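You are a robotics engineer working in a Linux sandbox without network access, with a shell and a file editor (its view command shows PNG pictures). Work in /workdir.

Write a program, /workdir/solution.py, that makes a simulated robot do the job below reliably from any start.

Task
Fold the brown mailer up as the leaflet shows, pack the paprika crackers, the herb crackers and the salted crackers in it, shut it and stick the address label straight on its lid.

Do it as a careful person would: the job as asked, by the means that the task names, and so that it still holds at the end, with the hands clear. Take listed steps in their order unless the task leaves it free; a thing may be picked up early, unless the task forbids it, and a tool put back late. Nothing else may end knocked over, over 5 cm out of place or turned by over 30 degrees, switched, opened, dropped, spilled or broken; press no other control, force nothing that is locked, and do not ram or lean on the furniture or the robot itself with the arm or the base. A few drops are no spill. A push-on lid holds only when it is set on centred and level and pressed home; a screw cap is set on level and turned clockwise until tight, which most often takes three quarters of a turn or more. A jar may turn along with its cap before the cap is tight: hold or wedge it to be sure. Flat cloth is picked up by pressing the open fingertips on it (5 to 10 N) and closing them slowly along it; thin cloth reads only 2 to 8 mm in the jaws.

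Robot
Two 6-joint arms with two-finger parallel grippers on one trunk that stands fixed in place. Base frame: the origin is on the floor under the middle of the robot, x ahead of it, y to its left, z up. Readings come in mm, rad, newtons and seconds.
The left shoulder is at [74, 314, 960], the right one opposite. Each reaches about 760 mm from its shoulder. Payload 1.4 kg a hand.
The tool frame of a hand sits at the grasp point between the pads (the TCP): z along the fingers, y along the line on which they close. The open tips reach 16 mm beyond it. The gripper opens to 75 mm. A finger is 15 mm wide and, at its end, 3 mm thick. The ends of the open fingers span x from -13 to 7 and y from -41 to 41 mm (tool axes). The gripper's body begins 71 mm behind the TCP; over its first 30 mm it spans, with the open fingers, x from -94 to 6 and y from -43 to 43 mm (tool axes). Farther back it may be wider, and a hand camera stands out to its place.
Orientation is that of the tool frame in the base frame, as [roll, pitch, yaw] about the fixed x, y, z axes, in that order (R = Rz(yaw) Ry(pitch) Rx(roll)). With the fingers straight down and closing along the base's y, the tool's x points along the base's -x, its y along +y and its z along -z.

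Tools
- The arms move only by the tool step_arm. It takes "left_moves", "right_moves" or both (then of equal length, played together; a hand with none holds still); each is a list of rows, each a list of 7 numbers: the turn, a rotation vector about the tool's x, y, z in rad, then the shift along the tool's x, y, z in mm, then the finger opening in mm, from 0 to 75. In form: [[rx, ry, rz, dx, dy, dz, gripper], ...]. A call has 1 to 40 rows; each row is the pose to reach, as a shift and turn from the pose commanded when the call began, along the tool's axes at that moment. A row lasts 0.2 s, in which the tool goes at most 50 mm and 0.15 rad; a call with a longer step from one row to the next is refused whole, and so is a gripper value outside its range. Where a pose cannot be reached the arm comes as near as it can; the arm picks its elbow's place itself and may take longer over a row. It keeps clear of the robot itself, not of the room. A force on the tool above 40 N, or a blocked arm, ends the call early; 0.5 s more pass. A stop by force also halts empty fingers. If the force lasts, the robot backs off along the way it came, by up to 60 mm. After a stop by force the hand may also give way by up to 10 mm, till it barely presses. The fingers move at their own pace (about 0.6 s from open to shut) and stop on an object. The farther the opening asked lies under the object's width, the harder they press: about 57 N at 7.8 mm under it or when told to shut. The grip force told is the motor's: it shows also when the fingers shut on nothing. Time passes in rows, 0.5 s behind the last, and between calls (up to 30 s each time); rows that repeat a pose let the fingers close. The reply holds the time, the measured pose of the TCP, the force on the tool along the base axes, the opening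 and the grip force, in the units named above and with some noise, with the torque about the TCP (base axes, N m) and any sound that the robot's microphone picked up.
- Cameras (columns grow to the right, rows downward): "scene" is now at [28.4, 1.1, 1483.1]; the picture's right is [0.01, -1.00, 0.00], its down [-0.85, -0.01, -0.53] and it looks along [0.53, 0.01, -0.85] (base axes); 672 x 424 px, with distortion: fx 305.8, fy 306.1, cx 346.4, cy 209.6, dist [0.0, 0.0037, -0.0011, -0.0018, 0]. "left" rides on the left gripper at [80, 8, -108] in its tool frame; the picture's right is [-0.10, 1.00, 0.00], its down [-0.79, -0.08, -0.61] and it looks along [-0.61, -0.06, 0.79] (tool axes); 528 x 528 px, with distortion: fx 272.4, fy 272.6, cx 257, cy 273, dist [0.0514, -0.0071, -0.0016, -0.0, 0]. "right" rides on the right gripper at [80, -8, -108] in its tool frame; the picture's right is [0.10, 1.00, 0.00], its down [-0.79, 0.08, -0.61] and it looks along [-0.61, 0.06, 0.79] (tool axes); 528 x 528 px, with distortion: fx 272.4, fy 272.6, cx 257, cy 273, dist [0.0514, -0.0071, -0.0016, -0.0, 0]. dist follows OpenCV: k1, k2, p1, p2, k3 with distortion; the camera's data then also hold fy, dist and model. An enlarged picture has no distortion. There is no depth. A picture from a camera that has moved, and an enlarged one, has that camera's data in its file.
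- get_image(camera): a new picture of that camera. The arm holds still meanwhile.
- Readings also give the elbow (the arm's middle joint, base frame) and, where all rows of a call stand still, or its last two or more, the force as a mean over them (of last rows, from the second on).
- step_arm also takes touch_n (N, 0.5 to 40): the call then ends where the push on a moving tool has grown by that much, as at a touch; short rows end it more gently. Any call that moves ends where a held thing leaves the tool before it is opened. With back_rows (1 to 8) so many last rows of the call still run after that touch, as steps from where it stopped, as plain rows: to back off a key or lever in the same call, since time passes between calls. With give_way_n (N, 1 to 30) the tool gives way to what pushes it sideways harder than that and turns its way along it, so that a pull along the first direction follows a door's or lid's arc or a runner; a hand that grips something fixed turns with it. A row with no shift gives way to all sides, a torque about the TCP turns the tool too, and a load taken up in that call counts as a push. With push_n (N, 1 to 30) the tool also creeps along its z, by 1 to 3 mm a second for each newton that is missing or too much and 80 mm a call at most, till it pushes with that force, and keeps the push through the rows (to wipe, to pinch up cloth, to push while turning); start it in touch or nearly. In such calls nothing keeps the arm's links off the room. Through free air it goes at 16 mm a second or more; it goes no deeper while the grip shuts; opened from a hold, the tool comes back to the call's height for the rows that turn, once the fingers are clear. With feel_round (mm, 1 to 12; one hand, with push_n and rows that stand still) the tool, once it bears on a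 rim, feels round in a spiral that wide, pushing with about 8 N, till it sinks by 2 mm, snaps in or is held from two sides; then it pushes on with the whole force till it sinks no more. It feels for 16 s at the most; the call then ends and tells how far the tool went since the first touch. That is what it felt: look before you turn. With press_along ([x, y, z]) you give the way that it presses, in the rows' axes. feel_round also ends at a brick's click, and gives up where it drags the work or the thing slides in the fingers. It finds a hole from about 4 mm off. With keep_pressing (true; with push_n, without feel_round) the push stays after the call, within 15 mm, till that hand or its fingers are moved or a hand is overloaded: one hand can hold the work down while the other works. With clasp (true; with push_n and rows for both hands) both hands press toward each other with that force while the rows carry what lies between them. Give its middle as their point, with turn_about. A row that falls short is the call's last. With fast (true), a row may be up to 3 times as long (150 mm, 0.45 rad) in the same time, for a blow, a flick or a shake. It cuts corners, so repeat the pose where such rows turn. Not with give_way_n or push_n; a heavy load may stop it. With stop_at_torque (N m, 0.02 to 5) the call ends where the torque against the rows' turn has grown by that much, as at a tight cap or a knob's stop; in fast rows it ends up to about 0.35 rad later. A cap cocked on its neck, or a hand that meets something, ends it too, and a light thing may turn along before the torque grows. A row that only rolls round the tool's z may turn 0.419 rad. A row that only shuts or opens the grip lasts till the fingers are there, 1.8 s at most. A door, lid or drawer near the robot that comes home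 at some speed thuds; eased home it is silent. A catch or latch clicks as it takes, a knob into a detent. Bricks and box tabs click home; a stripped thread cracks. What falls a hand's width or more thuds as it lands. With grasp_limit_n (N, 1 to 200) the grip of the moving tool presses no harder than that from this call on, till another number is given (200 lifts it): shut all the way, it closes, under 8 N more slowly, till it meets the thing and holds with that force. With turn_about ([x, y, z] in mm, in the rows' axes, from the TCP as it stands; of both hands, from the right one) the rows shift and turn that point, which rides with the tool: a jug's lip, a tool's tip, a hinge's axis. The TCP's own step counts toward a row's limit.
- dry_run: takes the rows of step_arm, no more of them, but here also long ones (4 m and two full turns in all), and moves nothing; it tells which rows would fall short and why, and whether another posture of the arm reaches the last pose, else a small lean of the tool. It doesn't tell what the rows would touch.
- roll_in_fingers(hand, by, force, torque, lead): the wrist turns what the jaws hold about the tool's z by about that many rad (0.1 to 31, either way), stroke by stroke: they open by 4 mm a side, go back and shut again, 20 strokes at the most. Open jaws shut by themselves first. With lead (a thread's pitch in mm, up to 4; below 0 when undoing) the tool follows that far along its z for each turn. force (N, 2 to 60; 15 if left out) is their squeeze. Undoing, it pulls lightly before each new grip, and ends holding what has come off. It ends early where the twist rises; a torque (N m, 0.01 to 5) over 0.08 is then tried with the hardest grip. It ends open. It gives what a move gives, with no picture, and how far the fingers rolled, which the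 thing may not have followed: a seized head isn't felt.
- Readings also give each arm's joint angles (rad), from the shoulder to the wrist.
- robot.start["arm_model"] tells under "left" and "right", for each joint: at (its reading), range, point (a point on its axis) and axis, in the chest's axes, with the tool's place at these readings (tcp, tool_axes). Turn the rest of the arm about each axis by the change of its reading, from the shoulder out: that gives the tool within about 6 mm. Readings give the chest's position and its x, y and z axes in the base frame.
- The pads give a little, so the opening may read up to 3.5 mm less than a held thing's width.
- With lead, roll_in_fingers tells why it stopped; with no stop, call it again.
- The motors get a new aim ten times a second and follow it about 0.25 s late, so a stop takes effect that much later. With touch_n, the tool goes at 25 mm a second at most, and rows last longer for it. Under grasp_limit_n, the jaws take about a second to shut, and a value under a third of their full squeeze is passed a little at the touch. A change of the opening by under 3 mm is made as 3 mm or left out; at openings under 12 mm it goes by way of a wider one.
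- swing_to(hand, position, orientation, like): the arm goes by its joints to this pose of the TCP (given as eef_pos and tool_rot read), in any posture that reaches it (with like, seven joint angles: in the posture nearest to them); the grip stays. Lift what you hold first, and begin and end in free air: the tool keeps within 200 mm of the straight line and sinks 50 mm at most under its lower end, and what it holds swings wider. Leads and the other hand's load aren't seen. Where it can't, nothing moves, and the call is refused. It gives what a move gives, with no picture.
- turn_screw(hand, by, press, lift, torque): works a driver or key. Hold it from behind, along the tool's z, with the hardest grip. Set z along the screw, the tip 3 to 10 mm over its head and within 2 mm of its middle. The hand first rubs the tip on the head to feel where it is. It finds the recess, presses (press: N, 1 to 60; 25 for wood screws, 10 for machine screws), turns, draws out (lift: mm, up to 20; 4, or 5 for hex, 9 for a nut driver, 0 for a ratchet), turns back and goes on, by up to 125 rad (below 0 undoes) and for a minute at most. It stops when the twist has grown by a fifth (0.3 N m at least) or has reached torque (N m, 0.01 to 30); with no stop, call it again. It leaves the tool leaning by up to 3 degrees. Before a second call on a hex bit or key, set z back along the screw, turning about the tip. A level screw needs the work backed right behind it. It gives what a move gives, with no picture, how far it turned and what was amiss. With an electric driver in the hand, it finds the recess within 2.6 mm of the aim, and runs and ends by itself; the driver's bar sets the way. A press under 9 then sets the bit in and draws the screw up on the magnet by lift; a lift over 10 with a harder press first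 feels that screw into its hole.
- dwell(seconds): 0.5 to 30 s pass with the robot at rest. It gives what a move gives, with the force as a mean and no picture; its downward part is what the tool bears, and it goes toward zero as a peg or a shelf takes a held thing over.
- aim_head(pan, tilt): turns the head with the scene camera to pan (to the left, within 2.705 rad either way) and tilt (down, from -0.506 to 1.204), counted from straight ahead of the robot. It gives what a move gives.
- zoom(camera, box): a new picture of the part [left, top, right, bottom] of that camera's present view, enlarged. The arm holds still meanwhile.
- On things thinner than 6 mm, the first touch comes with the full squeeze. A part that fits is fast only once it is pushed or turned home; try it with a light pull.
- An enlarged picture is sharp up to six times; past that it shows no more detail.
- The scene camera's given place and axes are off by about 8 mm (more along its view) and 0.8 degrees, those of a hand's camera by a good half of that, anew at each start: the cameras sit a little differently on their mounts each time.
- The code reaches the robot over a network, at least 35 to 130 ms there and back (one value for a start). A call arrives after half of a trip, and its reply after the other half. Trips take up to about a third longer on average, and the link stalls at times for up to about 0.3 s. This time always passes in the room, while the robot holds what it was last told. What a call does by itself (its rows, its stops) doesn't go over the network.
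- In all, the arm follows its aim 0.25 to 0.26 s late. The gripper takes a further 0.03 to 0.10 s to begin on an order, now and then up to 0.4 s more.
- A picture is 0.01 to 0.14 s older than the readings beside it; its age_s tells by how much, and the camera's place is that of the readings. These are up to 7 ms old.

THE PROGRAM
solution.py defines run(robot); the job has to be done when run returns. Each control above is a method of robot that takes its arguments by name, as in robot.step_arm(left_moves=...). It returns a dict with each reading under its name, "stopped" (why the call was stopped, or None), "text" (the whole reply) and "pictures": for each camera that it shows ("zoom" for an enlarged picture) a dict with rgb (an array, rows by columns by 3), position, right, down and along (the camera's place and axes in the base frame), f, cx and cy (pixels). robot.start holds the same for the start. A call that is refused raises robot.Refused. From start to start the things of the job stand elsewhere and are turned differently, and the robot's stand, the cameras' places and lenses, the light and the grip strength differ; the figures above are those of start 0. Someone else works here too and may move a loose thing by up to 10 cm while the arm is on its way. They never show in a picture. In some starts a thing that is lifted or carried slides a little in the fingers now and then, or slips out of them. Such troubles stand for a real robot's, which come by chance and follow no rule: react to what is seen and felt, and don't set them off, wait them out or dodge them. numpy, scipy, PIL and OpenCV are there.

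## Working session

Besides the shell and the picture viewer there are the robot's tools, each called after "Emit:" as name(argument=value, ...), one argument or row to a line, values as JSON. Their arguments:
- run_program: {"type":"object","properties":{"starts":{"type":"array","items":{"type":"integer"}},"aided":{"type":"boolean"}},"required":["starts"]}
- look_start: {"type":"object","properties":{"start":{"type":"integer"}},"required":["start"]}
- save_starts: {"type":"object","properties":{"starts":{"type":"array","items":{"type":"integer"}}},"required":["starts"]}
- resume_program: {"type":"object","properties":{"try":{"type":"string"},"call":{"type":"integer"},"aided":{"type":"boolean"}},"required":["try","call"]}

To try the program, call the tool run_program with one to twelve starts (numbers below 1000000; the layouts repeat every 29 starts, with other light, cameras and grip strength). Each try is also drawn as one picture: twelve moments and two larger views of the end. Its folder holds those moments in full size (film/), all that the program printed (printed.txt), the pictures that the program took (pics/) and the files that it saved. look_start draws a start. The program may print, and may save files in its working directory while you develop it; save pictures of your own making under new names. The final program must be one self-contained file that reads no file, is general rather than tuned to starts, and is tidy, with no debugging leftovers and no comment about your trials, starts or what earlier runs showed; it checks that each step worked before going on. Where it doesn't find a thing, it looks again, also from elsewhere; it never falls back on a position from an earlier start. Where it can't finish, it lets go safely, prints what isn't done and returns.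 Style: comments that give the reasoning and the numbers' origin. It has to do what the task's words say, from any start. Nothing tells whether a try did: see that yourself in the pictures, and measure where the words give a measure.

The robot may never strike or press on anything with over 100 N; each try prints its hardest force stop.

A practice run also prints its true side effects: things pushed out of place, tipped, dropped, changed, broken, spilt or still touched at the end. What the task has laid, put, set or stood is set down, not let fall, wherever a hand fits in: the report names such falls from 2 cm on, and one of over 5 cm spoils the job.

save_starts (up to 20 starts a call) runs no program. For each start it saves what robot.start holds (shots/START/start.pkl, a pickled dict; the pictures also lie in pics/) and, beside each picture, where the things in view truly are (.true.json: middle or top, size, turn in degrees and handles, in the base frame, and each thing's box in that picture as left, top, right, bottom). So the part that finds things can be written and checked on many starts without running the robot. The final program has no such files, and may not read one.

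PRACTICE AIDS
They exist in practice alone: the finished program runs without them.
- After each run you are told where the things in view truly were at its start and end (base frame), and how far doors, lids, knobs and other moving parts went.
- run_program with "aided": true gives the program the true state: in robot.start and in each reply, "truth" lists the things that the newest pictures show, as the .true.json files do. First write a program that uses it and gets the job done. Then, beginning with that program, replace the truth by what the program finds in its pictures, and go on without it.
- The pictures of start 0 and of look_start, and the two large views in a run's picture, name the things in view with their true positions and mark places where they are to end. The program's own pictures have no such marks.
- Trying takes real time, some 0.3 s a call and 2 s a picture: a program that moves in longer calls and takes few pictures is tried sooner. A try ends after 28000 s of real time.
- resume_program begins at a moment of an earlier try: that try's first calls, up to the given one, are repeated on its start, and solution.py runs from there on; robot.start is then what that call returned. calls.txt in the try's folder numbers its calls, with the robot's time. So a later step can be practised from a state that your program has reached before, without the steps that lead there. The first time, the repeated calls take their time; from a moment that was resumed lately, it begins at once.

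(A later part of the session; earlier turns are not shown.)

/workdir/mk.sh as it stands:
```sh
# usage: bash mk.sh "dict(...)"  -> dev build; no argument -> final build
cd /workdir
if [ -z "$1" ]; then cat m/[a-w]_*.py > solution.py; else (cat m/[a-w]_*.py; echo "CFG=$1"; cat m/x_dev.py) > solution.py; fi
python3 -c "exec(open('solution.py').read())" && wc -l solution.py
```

```bash
cd /workdir && sed -n 95,99p m/b_mailer.py; sed -n 1,82p m/c_motion.py; cat m/x_dev.py
```

```text
def card_points(angles, skip=()):
    return np.vstack([COVER[name] @ R.T + t for name, (R, t) in folded(angles).items() if name not in skip])


# ------------------------------------------------------------------ moving

# A waypoint: fingertip point, tool axes, opening, and the force (N) and moment (N m) that
# the hand is to put on the card, all in the mailer's frame. None keeps what was before.
At = namedtuple('At', 'P R opening load')
# One row of a move: the joints to command, the true joints they lead to, the opening,
# on which side of its friction each joint sits (-1 to 1), and the load.
Row = namedtuple('Row', 'command q opening drag load')

# A carried thing: its name, how far it reaches from the fingertips, and the joints at which it was taken.
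Burden = namedtuple('Burden', 'name radius taken_at')

# Friction stops each joint this far short of its command, and the motors act as springs
# (N m per rad); both come from comparing commands with readings.
FRICTION = np.radians([0.12, 0.71, 0.45, 0.33, 0.41, 0.28])
BACKLASH = np.radians([0.11, 0.03, 0, 0, 0, 0.03])  # by this the true joint trails its reading as well
STIFFNESS = np.array([80.0, 80, 80, 10, 10, 10])
NO_LOAD = np.zeros(6)


def at(P=None, R=None, opening=None, force=(0, 0, 0), moment=(0, 0, 0)):
    return At(None if P is None else np.asarray(P, float), R, opening, np.r_[force, moment].astype(float))


def loaded(way, force=(0, 0, 0), moment=(0, 0, 0)):
    return at(*way[:3], force, moment)


def opened(way, opening):
    return way._replace(opening=opening)


def filled(way, last):
    return At(*(old if new is None else new for old, new in zip(last, way)))


def turned(way, R, about):
    return way._replace(P=about + R @ (way.P - about), R=R @ way.R)


def shifted(way, by):
    return way._replace(P=way.P + by)


def drawn_back(way, by, opening=None):
    return at(way.P - by * way.R[:, 2], way.R, way.opening if opening is None else opening)


def pressing(P, newtons):
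    """Bear down on P in small steps; a sudden load would trip the force stop."""
    return [at(P, force=-f * Z) for f in np.linspace(0, newtons, int(newtons / 2.5) + 2)]


def read_joints(side, P, R):
    return inverse(side, np.asarray(P) + TIP * R[:, 2], R)[0]


def park_joints(side):
    """High, and out of the scene camera's view of the table."""
    return np.radians([8 * side, -5, 0, 58, 12 * side, 0])


def tcp_poses(side, q):
    P, R, _, _ = forward(side, q)
    return P - TIP * R[..., 2], R


def joint_steps(side, q0, q1):
    """Joint angles from q0 to q1 in as few rows as step_arm's limits (50 mm, 0.15 rad) allow."""
    count = 1
    while True:
        q = np.linspace(q0, q1, count + 1)
        P, R = tcp_poses(side, q)
        over = max(norm(np.diff(P, axis=0)).max() / 48, norm(log_rot(transposed(R[:-1]) @ R[1:])).max() / 0.145,
                   np.abs(q[1] - q[0]).max() / 0.25)
        if over <= 1:
            return q[1:]
        count = max(count + 1, int(count * over))


class Arm:
    def __init__(self, side):
import pickle, sys, time, traceback, os
LOG=open('log.txt','w')
np.set_printoptions(precision=1,suppress=True,linewidth=200)
def log(*a): print(*a,file=LOG,flush=True)
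NAMES={'front wall':'front','back wall':'back','lid':'lid','tuck flap':'tuck'}
for _h in SIDE: NAMES.update({f'{_h} {a}':f'{_h} {b}' for a,b in (('outer wall','outer'),('wall top','top'),('inner wall','inner'),('front ear','front ear'),('back ear','back ear'),('lid wing','wing'))})
def short(k): return ''.join(w[0] for w in k.split()) if ' ' in k else k[0].upper()
class Spy:
    def __init__(s,r): s.r=r; s.start=r.start; s.Refused=r.Refused; s.n=0; s.T={}; s.fresh={}; s.age={}; s.note(r.start)
    def note(s,rep):
        s.fresh={t['name']:t for t in rep.get('truth',[])}; s.T.update(s.fresh); s.age.update(dict.fromkeys(s.fresh,s.n))
    def __getattr__(s,name):
        f=getattr(s.r,name)
        def call(**k):
            s.n+=1; rep=f(**k); s.note(rep); return rep
        return call
def where():
    f=[x.name for x in traceback.extract_stack() if x.name not in('bring_and','<lambda>','work','go','play','send','run','work_through','look','dev_work','<module>','call','where','main','look_afresh')]
    return '/'.join(f[-2:])
class DevJob(Job):
    gauge=None; shown=None; looks=0
    def true_state(s,T=None):
        T=s.robot.T if T is None else T; m=T.get('brown mailer'); pl=None
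        if m and s.gauge is not None:
            t0,c0=s.gauge; p=np.array([*m['centre'][:2],m['yaw']+90.]); pl=np.r_[c0[:2]+rot(Z,c0[2]-t0[2])[:2,:2]@(p-t0)[:2],(p[2]+c0[2]-t0[2]+90)%180-90]
        return pl,{'base':float(m['tilt']) if m and m['tilt']>12 else 0.}|{NAMES[k[13:]]:float(t['now']) for k,t in T.items() if k[13:] in NAMES and 'now' in t}
    def changes(s):
        if s.gauge is None: return ''
        pl,a=s.true_state(); o=[]; s.shown=s.shown or {}
        for k,v in a.items():
            if abs(v-s.shown.get(k,0))>2.5: s.shown[k]=v; o.append('%s=%d'%(short(k),v))
        d=np.r_[((pl-s.place)[:2])@s.axes[:2,:2],pl[2]-s.place[2],s.robot.T['brown mailer']['tilt']]
        if np.abs(d-s.shown.get('d',0)).max()>1.9: s.shown['d']=d; o.append('off(%d,%d,%d) tilt %d'%tuple(np.round(d)))
        for k,t in s.robot.T.items():
            if 'mailer' not in k and 'centre' in t:
                v=np.r_[t['centre'],t.get('yaw',0),t.get('tilt',0)]
                k=k+' '
                if k in s.shown and np.abs(v-s.shown[k]).max()>2.5:
                    m=s.robot.T['brown mailer']; l=rot(Z,m['yaw']+90).T@(v[:3]-[*m['centre'][:2],740]); o.append('%s(%d,%d,%d|%d,%d)'%(k.split()[0][:5],*l,(v[3]-m['yaw']+180)%180-90,v[4])); s.shown[k]=v
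                s.shown.setdefault(k,v)
        return ' '.join(o)
    def send(s,rows,options):
        hs=list(rows); n=len(rows[hs[0]]); h0=len(s.heard)
        try: return super().send(rows,options)
        finally:
            o=[]
            for h in hs:
                w=s.waypoint(h,s.true_joints(h),0); a=s.aim(h); F=s.axes.T@s.reply[h+'_ft_force']
                o.append('%s(%d,%d,%d) e(%d,%d,%d) F(%d,%d,%d) w%.1f'%(h[0].upper(),*np.round(a.P),*np.round(w.P-a.P),*np.round(F),s.width(h)))
            if s.gauge is not None: log('%d %.0fs %s x%d'%(s.robot.n,s.reply['time'],where(),n),*o,s.changes(),s.heard[h0:],'STOP '+s.reply['stopped'][:90] if s.reply['stopped'] else '',*[k for k in s.reply if 'out of reach' in k])
    def carry(s,hand,place,way=None): log('carry',hand,s.place,'->',np.array(place)); super().carry(hand,place,way)
    def survey(s):
        key='/workdir/cache/%d_%d_%d.pkl'%tuple(np.round(s.robot.start['left_eef_pos'])+np.round(s.robot.start['right_eef_pos']))
        key=key.replace('.pkl','_%d.pkl'%int(s.robot.start['pictures']['scene']['f']*10))
        if CFG.get('cache') and os.path.exists(key):
            for hand in sorted(SIDE, key=lambda hand: -SIDE[hand] * s.reply[hand + '_eef_pos'][1]): s.swing(hand,park_joints(SIDE[hand]))
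            s.robot.aim_head(pan=0,tilt=HEAD_TILT); rows={h:a.row for h,a in s.arms.items()}; rep=s.reply
            s.restore(pickle.load(open(key,'rb'))); s.reply=rep; s.overview()
            for h,a in s.arms.items(): a.rest_at(rows[h].command,75)
            s.lead=choose_lead(s)
        else:
            super().survey(); pickle.dump(s.state(),open('survey.pkl','wb')); open('key.txt','w').write(key)
        m=s.robot.T.get('brown mailer')
        if m: s.gauge=np.array([*m['centre'][:2],m['yaw']+90.]),s.place.copy(); log('gauge',*s.gauge,'table',s.table_z,s.edge_x,{k:b.centre for k,b in s.things.items()})
    def state(s):
        d={k:v for k,v in s.__dict__.items() if k not in('robot','arms','reply','things','scene')}
        d['arms']={h:{k:(tuple(v) if k=='row' else v) for k,v in a.__dict__.items()} for h,a in s.arms.items()}
        for a in d['arms'].values(): a['burden']=tuple(a['burden']) if a['burden'] else None
        d['things']={k:tuple(b) for k,b in s.things.items()}; d['reply']={k:v for k,v in s.reply.items() if k not in('pictures','truth')}
        d['scene']=dict(s.scene.__dict__,rgb=None) if s.scene else None
        return pickle.loads(pickle.dumps(d))
    def restore(s,d):
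        d=pickle.loads(pickle.dumps(d))
        for h,a in d.pop('arms').items(): s.arms[h].__dict__.update(a,row=Row(*a['row']),burden=Burden(*a['burden']) if a['burden'] else None)
        s.things={k:Block(*b) for k,b in d.pop('things').items()}; sc=d.pop('scene'); s.scene=View.__new__(View); s.scene.__dict__.update(sc); s.__dict__.update(d); s.angles={'base':0,**s.angles}
    def zoom_on(s,*a,**k):
        v=super().zoom_on(*a,**k); s.zooms=None; DevJob.last=v; return v
    def record(s,kind,before,view,**more):
        with open('data.pkl','ab') as f: pickle.dump(dict(kind=kind,n=s.robot.n,where=where(),state=before,view=dict(view.__dict__),true=s.true_state(),fresh=s.true_state(s.robot.fresh),T=dict(s.robot.T),age=dict(s.robot.age),**more),f)
    def hand_view(s,hand):
        v=super().hand_view(hand); s.record('hand',s.state(),v,hand=hand); return v
    def label_in_jaws(s,hand):
        p=super().label_in_jaws(hand); s.record('low',s.state(),DevJob.last); log(s.robot.n,'INJAWS',p); return p
    def sight_of(s,*a):
        x=super().sight_of(*a); s.sights=getattr(s,'sights',0)+1; f=x.share_seen
        def share(st): s.share=f(st); s.seen=st; return s.share
        x.share_seen=share; return x
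    def stays_put(s):
        x=super().stays_put(); s.record('stays',s.state(),DevJob.last); log(s.robot.n,'STAYS',where(),x,s.seen[:3]-s.place,'%.2f'%s.share); return x
    def find_box(s,name,packed=False):
        b=super().find_box(name,packed); t=[t for k,t in s.robot.T.items() if k.startswith(name)]; s.record('box',s.state(),DevJob.last,name=name)
        log(s.robot.n,'BOX',name,packed,None if b is None else np.r_[(b[:3]-s.origin)@s.axes,b[3]-s.place[2]],'err',None if b is None or not t else np.r_[b[:2]-t[0]['centre'][:2],(b[3]-t[0]['yaw']+90)%180-90]); return b
    def find_label_on_lid(s):
        p=super().find_label_on_lid(); s.record('label',s.state(),DevJob.last); log(s.robot.n,'LABEL',None if p is None else np.r_[((p-s.place)@s.axes)[:2],p[2]-s.place[2]]); return p
    def look(s,*doubtful):
        before=s.state()
        if CFG.get('truth'):
            s.zoom_on(s.card()@s.axes.T+s.origin,35); pl,a=s.true_state()[0],s.true_state({k:t for k,t in s.robot.T.items() if s.robot.age.get(k,0)>=s.robot.n-(2 if NAMES.get(k[13:]) in doubtful else 0)})[1]; s.record('look',before,DevJob.last,doubtful=doubtful)
            log(s.robot.n,'LOOK',where(),'place err',pl-s.place,' '.join('%s %d>%d'%(short(k),s.angles[k],v) for k,v in a.items() if abs(v-s.angles[k])>5),'unseen',*[short(k) for k in s.angles if k not in a])
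            s.place=pl; s.angles.update(a)
        else:
            c=time.process_time(); s.sights=0
            try: super().look(*doubtful)
            finally:
                s.record('look',before,DevJob.last,doubtful=doubtful,got=(s.place.copy(),dict(s.angles))); pl,a=s.true_state()
                if pl is not None: log(s.robot.n,'LOOK',where(),'%.1fs sh%.2f'%(time.process_time()-c,s.share),'WIDE'*(s.sights>1),'moved',s.place-before['place'],'err',s.place-pl,' '.join('%s %d>%d(%d)'%(short(k),before['angles'][k],s.angles[k],v) for k,v in a.items() if abs(v-s.angles[k])>4 or k in doubtful))
                else: log(s.robot.n,'LOOK',where(),'moved',s.place-before['place'],' '.join('%s %d>%d'%(short(k),before['angles'][k],v) for k,v in s.angles.items() if abs(v-before['angles'][k])>5 or k in doubtful))
    def steps(s):
        out=super().steps()
        def wrap(name,work,done):
            def dev_work(job):
                log('=====',name,'call',job.robot.n,'t %.0f'%job.reply['time'],'wall %.0f'%(time.time()-T0),job.place)
                with open('check.pkl','ab') as f: pickle.dump((job.robot.n,name,job.state(),dict(job.robot.T)),f)
                if name==CFG.get('until') or time.time()-T0>CFG.get('wall',1e9): raise Quit(name)
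                try: work(job)
                except Trouble as t:
                    log('TROUBLE',name,t); job.troubles=getattr(job,'troubles',0)+1
                    if job.eyes: job.record('trouble',job.state(),job.zoom_on(job.card()@job.axes.T+job.origin,90))
                    if job.troubles>CFG.get('troubles',99): raise Quit(f'{name}: {t}')
                    raise
            return name,dev_work,done
        return [wrap(*x) for x in out]
class Quit(Exception): pass
def loads(path):
    with open(path,'rb') as f:
        while True:
            try: yield pickle.load(f)
            except EOFError: return
def run(robot):
    global T0,JOB; T0=time.time(); spy=Spy(robot); JOB=job=DevJob(spy)
    for folder,call in CFG.get('resume',()):
        for n,name,d,T in loads(f'/workdir/runs/{folder}/check.pkl'):
            if n==call and abs(d['reply']['time']-robot.start.get('time',d['reply']['time']))<CFG.get('dt',3) and job.eyes is None: job.restore(d); spy.n=n; spy.T=dict(T,**spy.T); log('resumed',folder,n,name,robot.start.get('time'),d['reply']['time'])
    try: work_through(job,CFG.get('tries',4)); print('left:',[x[0] for x in job.steps()[job.progress:]][:1],'t %.0f wall %.0f'%(job.reply['time'],time.time()-T0))
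    except Quit as q: print('quit at',q,'t %.0f wall %.0f'%(job.reply['time'],time.time()-T0))
    except Exception: log(traceback.format_exc()); print(traceback.format_exc()[-400:])

_best=best_place
def best_place(job,work,places=None):
    c=time.process_time(); x=_best(job,work,places)
    if x[1]>60: log('  cost %.0f'%x[1],x[0],'%.1fs'%(time.process_time()-c))
    return x


def sabotage(name,tag,when=lambda job:True):
    f=globals()[name]
    def g(job,*a,**k):
        f(job,*a,**k)
        if isinstance(job,Job) and CFG.get('sab') and tag not in job.__dict__.setdefault('sabbed',[]) and when(job,*a):
            mine=CFG['sab'][int(abs(job.robot.start['left_eef_pos'][0])*10)%len(CFG['sab'])]
            if tag in mine: job.sabbed.append(tag); log('SABOTAGE',tag); raise Trouble('sabotage '+tag)
    globals()[name]=g
sabotage('fold_inner_down','r1',lambda job,h:not job.rolled)
sabotage('fold_inner_down','r2',lambda job,h:len(job.rolled)==1)
sabotage('twist_flap','w',lambda job,h,flap,*a:flap=='right wing')
sabotage('leave_lid','t',lambda job,h:True)
```

```bash
cd /workdir && cat m/k_job.py m/j_track.py
```

```text
# ------------------------------------------------------------------ the job

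BOXES = ('paprika', 'herb', 'salted')
HEAD_TILT = 1.03  # rad; shows the table from its edge to the leaflet


class Job(Hands):
    """The hands, and what the cameras have told about the room and the mailer."""

    def __init__(self, robot):
        super().__init__(robot)
        self.scene = None  # the scene camera's whole picture, as last taken
        self.scene_shift, self.scene_turn, self.eyes = np.zeros(3), np.eye(3), None  # calibrated
        self.lead = 'left'  # the hand that begins
        self.rolled, self.packed, self.labelled = set(), {}, False
        self.progress = 0  # how many steps are done

    def corrected(self, picture):
        view = View(picture)
        view.P, view.R = view.P + self.scene_shift, self.scene_turn @ view.R
        return view

    def overview(self):
        self.scene = self.corrected(self.robot.get_image(camera='scene')['pictures']['scene'])
        return self.scene

    def zoom_on(self, points, margin=0):
        """An enlarged scene picture that shows these points of the room."""
        pixels = self.scene.project(np.vstack([points + shift for shift in grid((-margin, margin), (-margin, margin), 0)]))
        size = self.scene.size
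        half = size * np.clip((np.ptp(pixels, axis=0) / size).max(), 1 / 6, 1) / 2  # beyond six times there is no more detail
        middle = np.clip((pixels.min(0) + pixels.max(0)) / 2, half, size - half)
        return self.corrected(self.robot.zoom(camera='scene', box=np.r_[middle - half, middle + half].tolist())['pictures']['zoom'])

    def find_blank(self):
        for pan in (0, 0.35, -0.35):
            self.robot.aim_head(pan=pan, tilt=HEAD_TILT)
            place = find_blank(self.overview(), self.table_z)
            if place is not None:
                return place
        raise Trouble('the flat mailer is not to be seen')

    def survey(self):
        """Find everything, and calibrate the arms and cameras on the blank."""
        for hand in sorted(SIDE, key=lambda hand: -SIDE[hand] * self.reply[hand + '_eef_pos'][1]):
            self.swing(hand, park_joints(SIDE[hand]))
        self.scene_shift, self.scene_turn = np.zeros(3), np.eye(3)
        self.place = self.find_blank()
        self.find_things()
        before = self.zoom_on(self.card() @ self.axes.T + self.origin, 35)
        mounts = {hand: camera_mount(self.robot.start, hand) for hand in SIDE}
        shots, drags = {hand: [] for hand in SIDE}, {hand: [] for hand in SIDE}
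        for hand in SIDE:
            for q in viewpoints(self, hand, View(self.robot.start['pictures'][hand]), mounts[hand], 11):
                rows = self.transit_rows(hand, self.waypoint(hand, q, 75))
                self.play({hand: rows + rows[-1:]})
                shots[hand].append(View(self.robot.get_image(camera=hand)['pictures'][hand]))
                drags[hand].append(rows[-1].drag)
            self.move(hand)
        if norm(find_blank(self.overview(), self.table_z) - self.place) > 8:
            raise Trouble('the blank was moved during the calibration')
        fit = Calibration(self.place, mounts, before, shots, {hand: np.array(drags[hand]) for hand in SIDE})
        if not fit.solve():
            raise Trouble('the calibration does not fit')
        self.scene_shift, self.scene_turn, self.place, self.table_z = fit.room(fit.x)
        self.eyes = {hand: fit.arm(hand, fit.x)[4:] for hand in SIDE}
        for hand, arm in self.arms.items():
            arm.offset, arm.sag, arm.shift, arm.tilt = fit.arm(hand, fit.x)[:4]
            arm.rest_at(arm.row.command, arm.row.opening)
        self.overview()
        self.find_things()
        self.lead = choose_lead(self)

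    def find_things(self):
        """The table's edge, and the obstacles on it. The leaflet stands at least 50 mm behind the blank."""
        self.edge_x = find_table_edge(self.scene, self.table_z)
        if self.edge_x is None:
            raise Trouble("the table's edge is not to be seen")
        behind = (self.card() @ self.axes.T + self.origin)[:, 0].max() + 45
        self.things['leaflet'] = Block(np.array([behind + 100, self.place[1], self.table_z + 150]), np.eye(3),
                                       np.array([100, 240, 150]))
        self.locate_tray()
        self.locate_feeder(find_feeder(self.scene, self.table_z, self.edge_x))

    def locate_tray(self):
        place = find_tray(self.scene, self.table_z, self.edge_x)
        if place is not None:
            self.things['tray'] = Block(np.array([*place[:2], self.table_z + TRAY[2] / 2]), rot(Z, place[2]), TRAY / 2)

    def locate_feeder(self, label):
        if label is not None:
            axes, length = rot(Z, label[2]), LABEL[0] / 2 + FEEDER_BEHIND + FEEDER[0] / 2
            centre = np.array([*label[:2], self.table_z + FEEDER[2] / 2]) + axes[:, 0] * (length - LABEL[0]) / 2
            self.things['feeder'] = Block(centre, axes, np.array([length, *FEEDER[1:]]) / 2)

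    @property
    def belief(self):
        return np.r_[self.place, list(self.angles.values())]

    def sight_of(self, state, margin=35):
        card = card_points(dict(zip(PANELS, state[3:])))
        return Sight(self.zoom_on(card @ rot(Z, state[2]).T + [*state[:2], self.table_z], margin), self)

    def loose_panels(self):
        """A rolled side fixes its own panels and both walls."""
        return [name for name in ORDER[1:] if not any(
            name in ('front', 'back') or name.startswith(side) and 'wing' not in name for side in self.rolled)]

    def look(self, *doubtful):
        """Update the mailer's place and folds; the doubtful folds may well be other than thought."""
        trust = {name: 12 if name in doubtful else 60 for name in ['base'] * ('base' in doubtful) + self.loose_panels()}
        sight = self.sight_of(self.belief)
        state = sight.fit(self.belief, trust)
        for margin in (130, 400):
            if sight.share_seen(state) > 0.78:
                break
            # It is not where it was thought: search ever more of the table, with the largest panel at any angle.
            wide, name = self.sight_of(self.belief, margin), 'lid' if self.rolled else 'back'
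            states = self.belief[None]
            for _ in range(2):
                states = wide.search(states[0], name, np.r_[self.angles[name], 0:91:10])
                states = states[np.argsort(-wide.scores(states))]
            states = np.array([state] + [wide.fit(guess, trust) for guess in states[:2]])
            state = states[wide.scores(states).argmax()]
            sight = self.sight_of(state)
            state = sight.fit(state, trust)
        if sight.share_seen(state) < 0.6:
            raise Trouble('the mailer is not to be made out')
        self.place = state[:3]
        self.angles.update(zip(PANELS, state[3:]))

    def look_afresh(self):
        self.look(*ORDER[1:])

    def stays_put(self):
        """Whether the mailer is still where it was last seen; an arm may hide much of it."""
        sight = self.sight_of(self.belief)
        state = sight.refine(self.belief, self.loose_panels(), (20, 12, 6, 3))
        return np.abs(state[:3] - self.place).max() < 6 and sight.share_seen(state) > 0.5

    def expect_grip(self, hand, low=1.3, high=4.5):
        if not low < self.width(hand) < high:
            raise Trouble(f'the {hand} hand has not got what it should hold')

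    def expect_at(self, hand, within):
        if self.miss(hand) > within:
            raise Trouble(f'the {hand} hand has not got where it should be')

    def hears_click(self):
        """Whether something has clicked since this was last asked."""
        heard, self.heard = self.heard, ''
        return 'click' in heard

    def find_box(self, name, packed=False):
        """x, y, height of the underside and turn of a cracker box, or None. It is sought first where it should be."""
        tray = self.things.get('tray')
        areas = [(self.place[:2], (100, 115))] * packed + ([(tray.centre[:2], (170, 170))] if tray else [])
        areas += [((self.edge_x + x, y), (150, 170)) for x in (120, 360) for y in (300, 60, 540, -180)]
        for middle, half in areas:
            view = self.zoom_on(np.r_[middle, self.table_z][None], max(half))
            place = find_crackers(view, name, self.table_z + TRAY[2], self.edge_x, middle=middle, half=half)
            if place is not None:
                on_tray = tray and block_gap(np.r_[place[:2], tray.centre[2]], tray) < 0
                inside = (np.abs((place - self.place) @ self.axes)[:2] < (WALL_X, SIDE_Y)).all()
                floor = TRAY[2] - CRACKERS[2] if on_tray else CARD * inside
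                return np.array([*place[:2], self.table_z + floor, place[2]])
        return None

    def hand_view(self, hand):
        view = View(self.robot.get_image(camera=hand)['pictures'][hand])
        P, R = self.arms[hand].pose(self.true_joints(hand))
        view.P, view.R = P + R @ self.eyes[hand][0], R @ self.eyes[hand][1]
        return view

    def find_box_below(self, name, box):
        """The box again, from the hand that hovers over it. If no camera sees it, the hand itself hides it."""
        place = find_crackers(self.hand_view(PACKER), name, box[2] + CRACKERS[2], self.edge_x, middle=box, half=(80, 80))
        if place is not None:
            return np.array([*place[:2], box[2], place[2]])
        seen = self.find_box(name)
        return box if seen is None or norm(seen[:2] - box[:2]) < 25 else seen

    def check_packed(self):
        """A box that is seen to lie away from its slot would be in the lid's way; it has to be packed anew."""
        self.look()
        for name, slot in list(self.packed.items()):
            box = self.find_box(name, packed=True)
            if box is not None:
                x, y, _ = (box[:3] - self.origin) @ self.axes
                if abs(x - 4) > 14 or abs(y - slot) > 16 or abs(sin(box[3] - self.place[2])) > sin(18):
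                    del self.packed[name]

    def find_label(self):
        rough = find_feeder(self.overview(), self.table_z, self.edge_x)
        if rough is not None:
            height = self.table_z + FEEDER[2]
            view = self.zoom_on(np.r_[rough[:2], height][None], 70)
            place, share = fit_rectangle(view, view.logs().mean(-1), rough, LABEL, height * Z)
            if share > 0.6:
                self.locate_feeder(place)
                return place
        raise Trouble('the label is not to be seen')

    def label_in_jaws(self, hand):
        """How far the label sits from where the jaws took it: along, across, and turned."""
        way, axes = self.waypoint(hand, self.true_joints(hand), 0), self.axes @ rot(Y, LABEL_TILT + 1)  # it droops a little
        middle = self.origin + self.axes @ way.P + BITE * axes[:, 0]
        view = self.zoom_on(middle[None], 90)
        place, share = fit_rectangle(view, view.logs().min(-1), np.zeros(3), LABEL, middle, axes, 14)
        return place if share > 0.4 else None

    def find_label_on_lid(self):
        spot = self.origin + self.axes @ LABEL_SPOT
        view = self.zoom_on(spot[None], 80)
        place, share = fit_rectangle(view, view.logs().min(-1), np.r_[spot[:2], self.place[2]], LABEL, spot[2] * Z, reach=15)
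        inside = cover(centred(*LABEL - 10)) @ rot(Z, place[2]).T + [*place[:2], spot[2]]
        red, _, blue = sample(view.logs(), view.project(inside[None]))[0].T
        return place if share > 0.5 and np.median(red - blue) < 0.35 else None  # the card's is about 0.65

    def release(self):
        for hand in SIDE:
            if self.holds[hand]:
                let_go(self, hand, 40, 70)
                self.move(hand)

    def back_off(self, hand):
        """Take the load off, open jaws that grip, and leave along the fingers' line or else upward."""
        arm, width = self.arms[hand], self.width(hand)
        opening = min(75, width + 24) if width > max(1.3, arm.row.opening + 1) else arm.row.opening
        for ways in ([at()], [at(opening=opening)] * 3):
            with suppress(Trouble):
                self.go({hand: ways})
        try:
            self.go({hand: [drawn_back(self.aim(hand), 70)]}, 20)
        except Trouble:
            self.go({hand: [shifted(self.aim(hand), 70 * Z)]}, 20)

    def recover(self):
        """Back the working hand off, then the one that holds the mailer; park both and look at what there is."""
        for hand in sorted(SIDE, key=lambda hand: bool(self.holds[hand])):
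            arm = self.arms[hand]
            if arm.burden and arm.burden.name in BOXES and not BOX_WIDTH[0] < self.width(hand) < BOX_WIDTH[1]:
                arm.burden = None
            with suppress(Trouble):
                if self.holds[hand] == 'lid and wing':
                    (drop_lid if self.angles['lid'] > 15 else leave_lid)(self, hand)
                elif not arm.burden and not arm.parked:
                    self.back_off(hand)
                self.move(hand)
            self.holds[hand] = None
        self.angles['base'] = 0
        self.park()
        self.look_afresh()

    def finish(self):
        """Leave the hands empty and clear; what is still carried goes back to where it was taken."""
        for hand, arm in self.arms.items():
            if arm.burden:
                way = self.waypoint(hand, arm.burden.taken_at, 0)
                self.move(hand, shifted(way, 60 * Z))
                self.go({hand: [way]}, 10)
                arm.burden = None
                let_go(self, hand, 62, 70)
        self.release()
        self.park()

    def steps(self):
        """The leaflet's steps: name, work, and how to tell that it is done. Within a step, the sides
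        are taken in the order that needs the fewest handovers."""
        a, one, two = self.angles, self.lead, other(self.lead)
        steps = [('survey the table', type(self).survey, self.eyes is not None),
                 ('raise the back wall', partial(raise_back, hand=one), a['back'] > 52),
                 ('raise the front wall', partial(raise_front, hand=one), a['front'] > 65)]
        steps += [(f'fold the {hand} ears in', partial(fold_ears, hand=hand),
                   min(a[hand + ' front ear'], a[hand + ' back ear']) > EAR_IN) for hand in (one, two)]
        raised = sum(a[hand + ' outer'] >= FLAP_UP for hand in SIDE)
        steps += [(f'raise side wall {k + 1}', raise_flap, raised > k) for k in range(2)]
        steps += [(f'roll side wall {k + 1} over', roll_side, len(self.rolled) > k) for k in range(2)]
        steps += [(f'pack cracker box {k + 1}', pack_one, len(self.packed) > k) for k in range(len(BOXES))]
        return steps + [("fold the lid's flaps", prepare_lid, min(a['left wing'], a['right wing']) > 75 and a['tuck'] > 38),
                        ('shut the lid', shut, a['lid'] > 86), ('stick the label on', put_label_on, self.labelled)]


def work_through(job, tries=4):
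    left = tries
    while left and job.progress < len(job.steps()):
        name, work, _ = job.steps()[job.progress]
        try:
            work(job)
        except Trouble as trouble:
            print(f'{name}: {trouble}')
            try:
                job.recover()
            except Trouble as trouble:
                print(f'backing off: {trouble}')
        if job.steps()[job.progress][2]:
            job.progress, left = job.progress + 1, tries
        else:
            left -= 1
    with suppress(Trouble):
        job.finish()


def run(robot):
    job = Job(robot)
    work_through(job)
    undone = [name for name, _, _ in job.steps()[job.progress:]]
    print('Not done: ' + ', '.join(undone) if undone else 'The mailer is packed, shut and labelled.')
# ------------------------------------------------------------------ following the mailer

# A state of the mailer is its place (x, y, turn) followed by the angles of its panels.
ORDER = list(PANELS)
PARENT = [ORDER.index(panel.parent or 'base') for panel in PANELS.values()]
OUTLINES = [np.pad(panel.outline, ((0, 0), (0, 1))) for panel in PANELS.values()]
PANEL_MAP = np.full((600, 600), -1, np.int8)  # which panel lies at each millimetre of the blank, counted from -300
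for index, outline in enumerate(OUTLINES):
    cv2.fillPoly(PANEL_MAP, [np.round(outline[:, 1::-1] + 300).astype(np.int32)], index)
# From, to and step of the angles at which panels are sought; a step moves their far end by some 5 mm.
FOLDS = {'base': (0, 50, 1.5), 'front': (0, 106, 4), 'back': (0, 95, 1.5), 'lid': (-10, 93, 2), 'tuck': (-10, 116, 4),
         'ear': (0, 111, 4), 'outer': (0, 95, 3), 'top': (0, 95, 5), 'inner': (0, 111, 5), 'wing': (-15, 176, 5)}


def panel_at(points):
    cells = np.clip(points + 300.5, 0, 599).astype(np.int16)
    return PANEL_MAP[cells[..., 0], cells[..., 1]]


def make_rims():
    """Points on the panels' edges: the point, its outward normal, its panel, and whether it lies on a crease."""
    rims = []
    for index, panel in enumerate(PANELS.values()):
        for P, out in zip(*edge_points(panel.outline, 6)):
            beyond = panel_at(P + 1.5 * out)
            if index and (beyond <= index or PARENT[beyond] != index):  # a crease belongs to the outer panel
                rims.append((P, out, index, beyond == PARENT[index]))
    return [np.array(column) for column in zip(*rims)]


EDGE, EDGE_NORMAL, EDGE_PANEL, ON_CREASE = make_rims()


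def hanging_on(index):
    """A panel and all that turn with it."""
    found = [index]
    for k in range(index + 1, len(ORDER)):
        found += [k] * (PARENT[k] in found)
    return found


class Sight:
    """A picture of the scene camera's, and how well states of the mailer fit it."""

    def __init__(self, view, hands):
        self.view, self.table_z = view, hands.table_z
        logs = view.logs()
        # The table is the brightest thing; the card's red exceeds its blue by 0.65 more than the table's does.
        brown, weakest = logs[..., 0] - logs[..., 2], logs.min(-1)
        card = np.clip((brown - np.median(brown[weakest > np.percentile(weakest, 80)]) - 0.36) / 0.2, -1, 1)
        # Nothing is known where an arm may hide the card, or where the shelf under the table has its colour.
        arms = np.zeros(card.shape, np.uint8)
        for hand, arm in hands.arms.items():
            balls = arm.balls(hands.true_joints(hand), hands.width(hand))
            depths = (balls - view.P) @ view.R[:, 2]
            for pixel, radius in zip(view.project(balls), (RADII + 22) * view.focal[0] / depths):
                cv2.circle(arms, tuple(np.clip(pixel, -9999, 9999).astype(int).tolist()), int(radius), 1, -1)
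        hidden = cv2.morphologyEx(arms * (card < 0), cv2.MORPH_OPEN, np.ones((4, 4)))
        hidden = cv2.dilate(hidden, np.ones((7, 7)))
        floor = np.array(rectangle(hands.edge_x - 150, hands.edge_x - 5, -700, 700))
        below = cv2.fillPoly(np.zeros_like(arms), [view.project(np.c_[floor, [self.table_z] * 4]).astype(np.int32)], 1)
        self.card = np.where(hidden | below, np.nan, card).astype(np.float32)
        self.coarse = cv2.resize(np.nan_to_num(self.card), None, fx=0.25, fy=0.25, interpolation=cv2.INTER_AREA)
        # The squared slopes of the brightness tell how much of an edge there is in any direction.
        dy, dx = np.gradient(logs.mean(-1))
        self.slopes = cv2.GaussianBlur(np.dstack([dx * dx, 2 * dx * dy, dy * dy]), (0, 0), 1.0)
        self.slopes[np.isnan(self.card)] = np.nan

    def poses(self, states):
        """Turn and shift of each panel in the room, for each of the states."""
        poses = folded(dict(zip(ORDER, states.T[3:]))).values()
        turn = rot(Z, states[:, 2])[:, None]
        origin = np.c_[states[:, :2], np.full(len(states), self.table_z)][:, None]
        return turn @ np.stack([R for R, _ in poses], 1), origin + apply(turn, np.stack([t for _, t in poses], 1))

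    def edges(self, states, chosen):
        """Of the chosen edge points: pixel, normal, how far the card's thickness reaches, length (all in pixels),
        and what lies just beyond them: nothing (0), more card (1), or card in front (2)."""
        R, t = self.poses(states)
        Re, view = R[:, EDGE_PANEL[chosen]], self.view
        P = apply(Re, EDGE[chosen]) + t[:, EDGE_PANEL[chosen]]
        pixels, outward = view.project(P), apply(Re, EDGE_NORMAL[chosen])
        along = view.project(P + np.cross(Re[..., 2], outward)) - pixels
        out = unit(along[..., ::-1] * [-1, 1] + 1e-9)
        out *= np.sign(((view.project(P + outward) - pixels) * out).sum(-1) + 1e-9)[..., None]
        scale = view.focal[0] / ((P - view.P) @ view.R[:, 2])
        thick = CARD / 2 * np.where(ON_CREASE[chosen], scale, np.abs(((view.project(P + Re[..., 2]) - pixels) * out).sum(-1)))
        # Follow the line of sight that passes 2.5 mm outside the edge, in each panel's own frame.
        ray = (P + 2.5 * out @ view.R[:, :2].T - view.P).astype(np.float32)[:, None] @ R.astype(np.float32)
        eye = ((view.P - t)[..., None, :] @ R).astype(np.float32)
        share = -eye[..., 2] / (ray[..., 2] + 1e-6)
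        met = panel_at(eye[..., :2] + share[..., None] * ray[..., :2]) == np.arange(len(ORDER))[:, None]
        nearest = np.where(met, share, 9).min(1)
        return pixels, out, thick, 6 * norm(along), (nearest < 9) + 1 * (nearest < 0.9965)

    def evidence(self, pixels, out, thick, beyond, width):
        """From 0 to 1: an outline shows as the end of the card's colour, an edge over more card as any sharp line."""
        inside, outside = (sample(self.card, pixels + (thick + k)[..., None] * out) for k in (-width, width))
        squares = np.stack([out[..., 0] ** 2, out[..., 0] * out[..., 1], out[..., 1] ** 2], -1)
        sharp = np.sqrt(np.abs((sample(self.slopes, pixels) * squares).sum(-1)))
        return np.select([beyond == 0, beyond == 1], [(inside - outside) / 2, sharp / (sharp + 0.05)], np.nan)

    def silhouettes(self, states):
        R, t = self.poses(states)
        corners = [np.round(self.view.project(outline @ transposed(R[:, k]) + t[:, k, None]) * 4 - 6).astype(np.int32)
                   for k, outline in enumerate(OUTLINES)]
        masks = np.zeros((len(states),) + self.coarse.shape, np.uint8)
        for k, mask in enumerate(masks):
            for outline in corners:
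                cv2.fillPoly(mask, [outline[k]], 1, shift=4)
        return masks

    def scores(self, states, panels=None):
        """Card-coloured area that the states cover, plus the length of these panels' edges that show.
        If all panels count, edges that fall on one line share what that line is worth."""
        chosen = slice(None) if panels is None else np.isin(EDGE_PANEL, panels)
        pixels, out, thick, length, beyond = self.edges(states, chosen)
        shown = self.evidence(pixels, out, thick, beyond, 3) - np.where(ON_CREASE[chosen], 0.25, 0.4)
        if panels is None:
            apart = pixels[:, None] - pixels[:, :, None]
            across = np.abs((apart * out[:, :, None]).sum(-1))
            same = (across < 5) & (norm(apart) ** 2 - across ** 2 < length[:, None] ** 2 / 4) & (shown > 0)[:, None]
            shown /= np.maximum(1, (same & (np.abs(out @ transposed(out)) > 0.9)).sum(-1) * (shown > 0))
        return (self.silhouettes(states) * self.coarse).sum((1, 2)) * 0.6 + np.nansum(shown * length, 1)

    def scan(self, state, name, belief, trust):
        """Try one panel at all its angles; to leave the believed one, it has to score more by `trust`."""
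        index = ORDER.index(name)
        angles = np.r_[state[3 + index], np.arange(*FOLDS[name.split()[-1]])]
        states = np.tile(state, (len(angles), 1))
        states[:, 3 + index] = angles
        doubt = trust * np.minimum(1, np.abs(angles - belief) / 25)
        rough = self.scores(states, hanging_on(index)) - doubt
        peaks = (rough >= np.roll(rough, 1)) & (rough >= np.roll(rough, -1)) & (rough > rough[0] - 80)
        best = [0] + [k for k in np.argsort(-rough) if peaks[k] and abs(angles[k] - angles[0]) > 3][:3]
        return states[best[np.argmax(self.scores(states[best]) - doubt[best])]] if best[1:] else state

    def fit(self, belief, trust):
        """`trust` tells for the panels that can move how much their believed angle counts."""
        tried = [self.refine(belief, trust, (20, 12, 6, 3))]
        # Scans at a wrong place mislead, so the second round begins at the believed angles again.
        for afresh in (False, True, False):
            state = before = np.r_[tried[-1][:3], belief[3:]] if afresh else tried[-1]
            for name in trust:
                state = self.scan(state, name, belief[3 + ORDER.index(name)], trust[name])
            if not afresh and (state == before).all():
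                break
            tried.append(self.refine(state, trust, (12, 6, 3)))
        doubt = np.minimum(1, np.abs(tried - belief)[:, 3:] / 25) @ [trust.get(name, 0) for name in ORDER]
        return tried[np.argmax(self.scores(np.array(tried)) - doubt)]

    def refine(self, state, loose, reaches):
        """Pull the visible edges onto those found near them; the `loose` panels may be some degrees off."""
        start, spread = state, np.r_[8, 8, 4, [6 if name in loose else 1 for name in ORDER]]
        for reach in reaches:
            pixels, out, thick, length, beyond = (value[0] for value in self.edges(state[None], slice(None)))
            steps = np.arange(-reach - 1, reach + 1.01, 0.5)
            seen = self.evidence(pixels[:, None] + steps[:, None] * out[:, None], out[:, None], thick[:, None],
                                 beyond[:, None], 1.5)
            best = np.argmax(np.nan_to_num(seen) * np.exp(-0.5 * (steps / reach / 1.5) ** 2), 1)
            peak = seen[np.arange(len(seen)), best]
            found = (peak > np.where(ON_CREASE, 0.3, 0.4)) & (np.abs(steps[best]) <= reach)
            near = np.maximum(0, np.nan_to_num(seen - 0.8 * peak[:, None])) * (np.abs(steps - steps[best, None]) <= 3)
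            target = (pixels + out * ((near @ steps) / (near.sum(1) + 1e-9))[:, None])[found]
            weight = np.where(beyond == 0, 1, np.where(ON_CREASE, 0.3, 0.6))[found]

            def misses(x):
                R, t = self.poses(state + x)
                there = self.view.project(apply(R[:, EDGE_PANEL[found]], EDGE[found]) + t[:, EDGE_PANEL[found]])
                return np.c_[((there - target) * out[found]).sum(-1) * weight, 5 * (state + x - start) / spread]
            state = state + newton_step(misses, len(state), reach / 3, len(state))[0]
        return state

    def share_seen(self, state):
        """How much of the outline that is in view lies on the card's edge."""
        pixels, out, thick, length, beyond = self.edges(state[None], slice(None))
        seen = self.evidence(pixels, out, thick, beyond, 3)
        counted = (beyond == 0) & np.isfinite(seen)
        return length[counted & (seen > 0.4)].sum() / (length[counted].sum() + 30)

    def search(self, state, name, angles):
        """From far off: for each of these angles of one panel, the state at the place that fits best."""
        height, width = self.coarse.shape
        image = np.pad(self.coarse, ((height // 2,) * 2, (width // 2,) * 2))
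        P, view, found = np.r_[state[:2], self.table_z + 20], self.view, []
        for angle in angles:
            states = state + np.arange(-48, 49, 4)[:, None] * (np.arange(len(state)) == 2)
            states[:, 3 + ORDER.index(name)] = angle
            peaks = [cv2.minMaxLoc(cv2.matchTemplate(image, mask.astype(np.float32), cv2.TM_CCORR))
                     for mask in self.silhouettes(states)]
            best = np.argmax([peak[1] for peak in peaks])
            pixel = view.project(P) + 4 * np.subtract(peaks[best][3], (width // 2, height // 2))
            ray = view.R @ np.r_[(pixel - view.middle) / view.focal, 1]
            found.append(np.r_[(view.P + ray * (P[2] - view.P[2]) / ray[2])[:2], states[best, 2:]])
        return np.array(found)
```

```bash
cd /workdir && cp -r m m_087 && bash mk.sh "dict(troubles=5,tries=4,wall=3300,sab=[(),('r1','t'),(),('r2','w'),()])"
```

```text
2746 solution.py
```

Emit:
run_program(
  starts=[58,59,60,62,63,64,65,67,68,69,71,72],
  aided=true,
)

```text
start 58: the program ran to its end; ended at 744 s after 400 calls; force stops 0; side effects: none; picture: runs/087_start58/film.png
truly, at the start (base frame, mm): brown mailer middle [451.0, -2.0, 741.0], turned -77.0 degrees; paprika crackers middle [432.0, 319.0, 753.0], turned -85.0 degrees; brown mailer inside top [455.0, -1.0, 743.0], turned -77.0 degrees; herb crackers middle [507.0, 322.0, 753.0], turned -92.0 degrees; salted crackers middle [582.0, 324.0, 753.0], turned -86.0 degrees; address label middle [492.0, -350.0, 815.0], turned -90.0 degrees; label feeder middle [535.0, -350.0, 777.0], turned -90.0 degrees; brown mailer right front ear middle [397.0, -138.0, 741.0], turned to -0.0 degrees (shut 90.0, open 0.0); brown mailer right inner wall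 middle [495.0, -188.0, 741.0], turned to 0.0 degrees (shut 90.0, open 0.0); brown mailer right wall top middle [488.0, -157.0, 741.0], turned to 0.0 degrees (shut 90.0, open 0.0); order tray middle [507.0, 322.0, 746.0], turned -88.0 degrees; brown mailer right outer wall middle [481.0, -126.0, 741.0], turned to -0.0 degrees (shut 90.0, open 0.0); brown mailer left inner wall middle [406.0, 185.0, 741.0], turned to 0.0 degrees (shut 90.0, open 0.0)
truly, at the end (base frame, mm): brown mailer middle [437.0, -12.0, 741.0], turned -85.0 degrees; paprika crackers middle [452.0, -19.0, 752.0], turned 5.0 degrees; brown mailer inside top [441.0, -11.0, 743.0], turned -85.0 degrees; herb crackers middle [448.0, -63.0, 752.0], turned 3.0 degrees; salted crackers middle [447.0, 35.0, 752.0], turned 4.0 degrees; address label middle [492.0, -350.0, 815.0], turned -90.0 degrees; label feeder middle [535.0, -350.0, 777.0], turned -90.0 degrees; brown mailer right lid wing middle [485.0, -110.0, 855.0], turned to 45.2 degrees (shut 90.0, open 0.0); order tray middle [507.0, 322.0, 746.0], turned -88.0 degrees; brown mailer left lid wing middle [465.0, 73.0, 855.0], turned to 103.3 degrees (shut 90.0, open 0.0); brown mailer right wall top middle [445.0, -107.0, 799.0], turned to 92.4 degrees (shut 90.0, open 0.0); brown mailer tuck flap middle [476.0, -8.0, 930.0], turned to 34.1 degrees (shut 90.0, open 0.0); brown mailer right front ear middle [413.0, -109.0, 769.0], turned to 89.5 degrees (shut 90.0, open 0.0); brown mailer right outer wall middle [445.0, -110.0, 771.0], turned to 89.5 degrees (shut 90.0, open 0.0); brown mailer left wall top middle [429.0, 83.0, 800.0], turned to 89.9 degrees (shut 90.0, open 0.0); brown mailer right inner wall middle [444.0, -103.0, 771.0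], turned to 86.9 degrees (shut 90.0, open 0.0)
truly, parts that move: brown mailer right front ear turns from 90 (shut) to 0 (open) degrees: -0 at the start, -0 to 145.2 on the way, 89.5 at the end; brown mailer right inner wall turns from 90 (shut) to 0 (open) degrees: 0 at the start, 0 to 108.3 on the way, 86.9 at the end; brown mailer right wall top turns from 90 (shut) to 0 (open) degrees: 0 at the start, 0 to 98.7 on the way, 92.4 at the end; brown mailer right outer wall turns from 90 (shut) to 0 (open) degrees: -0 at the start, -0 to 90.4 on the way, 89.5 at the end; brown mailer left inner wall turns from 90 (shut) to 0 (open) degrees: 0 at the start, 0 to 109.8 on the way, 89.4 at the end; brown mailer left wall top turns from 90 (shut) to 0 (open) degrees: 0 at the start, -0.2 to 98.8 on the way, 89.9 at the end; brown mailer left outer wall turns from 90 (shut) to 0 (open) degrees: -0 at the start, -0.1 to 90.5 on the way, 89.5 at the end; brown mailer left back ear turns from 90 (shut) to 0 (open) degrees: 0 at the start, -0.9 to 151.4 on the way, 89.5 at the end
roll side wall 2 over: sabotage r2
fold the lid's flaps: sabotage w
fold the lid's flaps: the right hand has not got what it should hold
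fold the lid's flaps: the right hand has not got what it should hold
fold the lid's flaps: the right hand has not got what it should hold
left: ["fold the lid's flaps"] t 744 wall 2141

start 59: the program ran to its end; ended at 731 s after 389 calls; force stops 0; side effects: none; picture: runs/087_start59/film.png
truly, at the start (base frame, mm): brown mailer middle [408.0, -48.0, 741.0], turned -93.0 degrees; paprika crackers middle [403.0, 326.0, 753.0], turned -85.0 degrees; brown mailer inside top [412.0, -48.0, 743.0], turned -93.0 degrees; herb crackers middle [478.0, 329.0, 753.0], turned -92.0 degrees; salted crackers middle [553.0, 332.0, 753.0], turned -86.0 degrees; address label middle [424.0, -403.0, 815.0], turned -94.0 degrees; brown mailer right front ear middle [319.0, -164.0, 741.0], turned to -0.0 degrees (shut 90.0, open 0.0); brown mailer front wall middle [323.0, -44.0, 741.0], turned to 0.0 degrees (shut 90.0, open 0.0); brown mailer right outer wall middle [403.0, -175.0, 741.0], turned to -0.0 degrees (shut 90.0, open 0.0); order tray middle [478.0, 329.0, 746.0], turned -88.0 degrees; brown mailer right wall top middle [401.0, -207.0, 741.0], turned to 0.0 degrees (shut 90.0, open 0.0); brown mailer left inner wall middle [417.0, 144.0, 741.0], turned to 0.0 degrees (shut 90.0, open 0.0); brown mailer right inner wall middle [400.0, -239.0, 741.0], turned to 0.0 degrees (shut 90.0, open 0.0); brown mailer left wall top middle [415.0, 112.0, 741.0], turned to 0.0 degrees (shut 90.0, open 0.0); brown mailer right back ear middle [487.0, -171.0, 741.0], turned to 0.0 degrees (shut 90.0, open 0.0); brown mailer left front ear middle [329.0, 76.0, 741.0], turned to -0.0 degrees (shut 90.0, open 0.0)
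truly, at the end (base frame, mm): brown mailer middle [415.0, 4.0, 741.0], turned -85.0 degrees; salted crackers middle [413.0, 53.0, 752.0], turned 4.0 degrees; address label middle [424.0, -403.0, 815.0], turned -94.0 degrees; label feeder middle [467.0, -406.0, 777.0], turned -94.0 degrees; order tray middle [478.0, 329.0, 746.0], turned -88.0 degrees; brown mailer left wall top middle [406.0, 99.0, 799.0], turned to 92.6 degrees (shut 90.0, open 0.0); spice jar middle [173.0, -622.0, 1340.0], turned -177.0 degrees; brown mailer right wall top middle [424.0, -91.0, 799.0], turned to 92.0 degrees (shut 90.0, open 0.0); brown mailer left outer wall middle [406.0, 102.0, 771.0], turned to 89.5 degrees (shut 90.0, open 0.0); brown mailer left inner wall middle [407.0, 95.0, 771.0], turned to 86.7 degrees (shut 90.0, open 0.0); brown mailer left front ear middle [375.0, 96.0, 770.0], turned to 89.5 degrees (shut 90.0, open 0.0); brown mailer left lid wing middle [408.0, 86.0, 776.0], turned to 103.1 degrees (shut 90.0, open 0.0); brown mailer right front ear middle [392.0, -94.0, 770.0], turned to 89.5 degrees (shut 90.0, open 0.0); brown mailer right outer wall middle [424.0, -94.0, 771.0], turned to 89.5 degrees (shut 90.0, open 0.0); brown mailer right lid wing middle [424.0, -82.0, 776.0], turned to 90.6 degrees (shut 90.0, open 0.0); brown mailer right inner wall middle [424.0, -87.0, 771.0], turned to 87.3 degrees (shut 90.0, open 0.0)
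truly, parts that move: brown mailer right front ear turns from 90 (shut) to 0 (open) degrees: -0 at the start, -0 to 148.1 on the way, 89.5 at the end; brown mailer front wall turns from 90 (shut) to 0 (open) degrees: 0 at the start, -5 to 129.6 on the way, 89.1 at the end; brown mailer right outer wall turns from 90 (shut) to 0 (open) degrees: -0 at the start, -0.8 to 90.5 on the way, 89.5 at the end; brown mailer right wall top turns from 90 (shut) to 0 (open) degrees: 0 at the start, -0.3 to 98.9 on the way, 92 at the end; brown mailer left inner wall turns from 90 (shut) to 0 (open) degrees: 0 at the start, 0 to 109.7 on the way, 86.7 at the end; brown mailer right inner wall turns from 90 (shut) to 0 (open) degrees: 0 at the start, 0 to 110.5 on the way, 87.3 at the end; brown mailer left wall top turns from 90 (shut) to 0 (open) degrees: 0 at the start, 0 to 98.5 on the way, 92.6 at the end; brown mailer right back ear turns from 90 (shut) to 0 (open) degrees: 0 at the start, -1.1 to 152.5 on the way, 89.5 at the end
stick the label on: the label is not to be seen
stick the label on: the label is not to be seen
stick the label on: the label is not to be seen
stick the label on: the label is not to be seen
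left: ['stick the label on'] t 731 wall 2066

start 60: the program ran to its end; ended at 733 s after 371 calls; force stops 0; side effects: none; picture: runs/087_start60/film.png
truly, at the start (base frame, mm): brown mailer middle [477.0, 116.0, 741.0], turned -82.0 degrees; paprika crackers middle [440.0, 446.0, 753.0], turned -80.0 degrees; brown mailer inside top [481.0, 116.0, 743.0], turned -82.0 degrees; herb crackers middle [515.0, 456.0, 753.0], turned -87.0 degrees; salted crackers middle [589.0, 466.0, 753.0], turned -81.0 degrees; address label middle [420.0, -218.0, 815.0], turned -96.0 degrees; brown mailer right front ear middle [411.0, -15.0, 741.0], turned to -0.0 degrees (shut 90.0, open 0.0); brown mailer front wall middle [393.0, 103.0, 741.0], turned to 0.0 degrees (shut 90.0, open 0.0); brown mailer left front ear middle [376.0, 222.0, 741.0], turned to -0.0 degrees (shut 90.0, open 0.0); brown mailer right outer wall middle [496.0, -10.0, 741.0], turned to -0.0 degrees (shut 90.0, open 0.0); brown mailer left inner wall middle [449.0, 305.0, 741.0], turned to 0.0 degrees (shut 90.0, open 0.0); brown mailer right wall top middle [500.0, -42.0, 741.0], turned to 0.0 degrees (shut 90.0, open 0.0); brown mailer left wall top middle [454.0, 274.0, 741.0], turned to 0.0 degrees (shut 90.0, open 0.0); brown mailer left outer wall middle [458.0, 242.0, 741.0], turned to -0.0 degrees (shut 90.0, open 0.0); brown mailer right inner wall middle [505.0, -74.0, 741.0], turned to 0.0 degrees (shut 90.0, open 0.0); label feeder middle [462.0, -223.0, 777.0], turned -96.0 degrees
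truly, at the end (base frame, mm): brown mailer middle [418.0, 42.0, 741.0], turned -79.0 degrees; salted crackers middle [414.0, 88.0, 752.0], turned -169.0 degrees; address label middle [433.0, 22.0, 799.0], turned -79.0 degrees; label feeder middle [462.0, -223.0, 777.0], turned -96.0 degrees; order tray middle [515.0, 456.0, 746.0], turned -83.0 degrees; brown mailer left wall top middle [399.0, 135.0, 799.0], turned to 92.0 degrees (shut 90.0, open 0.0); brown mailer left outer wall middle [399.0, 138.0, 771.0], turned to 89.5 degrees (shut 90.0, open 0.0); brown mailer left inner wall middle [400.0, 131.0, 771.0], turned to 87.3 degrees (shut 90.0, open 0.0); brown mailer left lid wing middle [402.0, 122.0, 776.0], turned to 103.2 degrees (shut 90.0, open 0.0); brown mailer left front ear middle [368.0, 129.0, 770.0], turned to 89.5 degrees (shut 90.0, open 0.0); brown mailer right wall top middle [436.0, -52.0, 800.0], turned to 82.9 degrees (shut 90.0, open 0.0)
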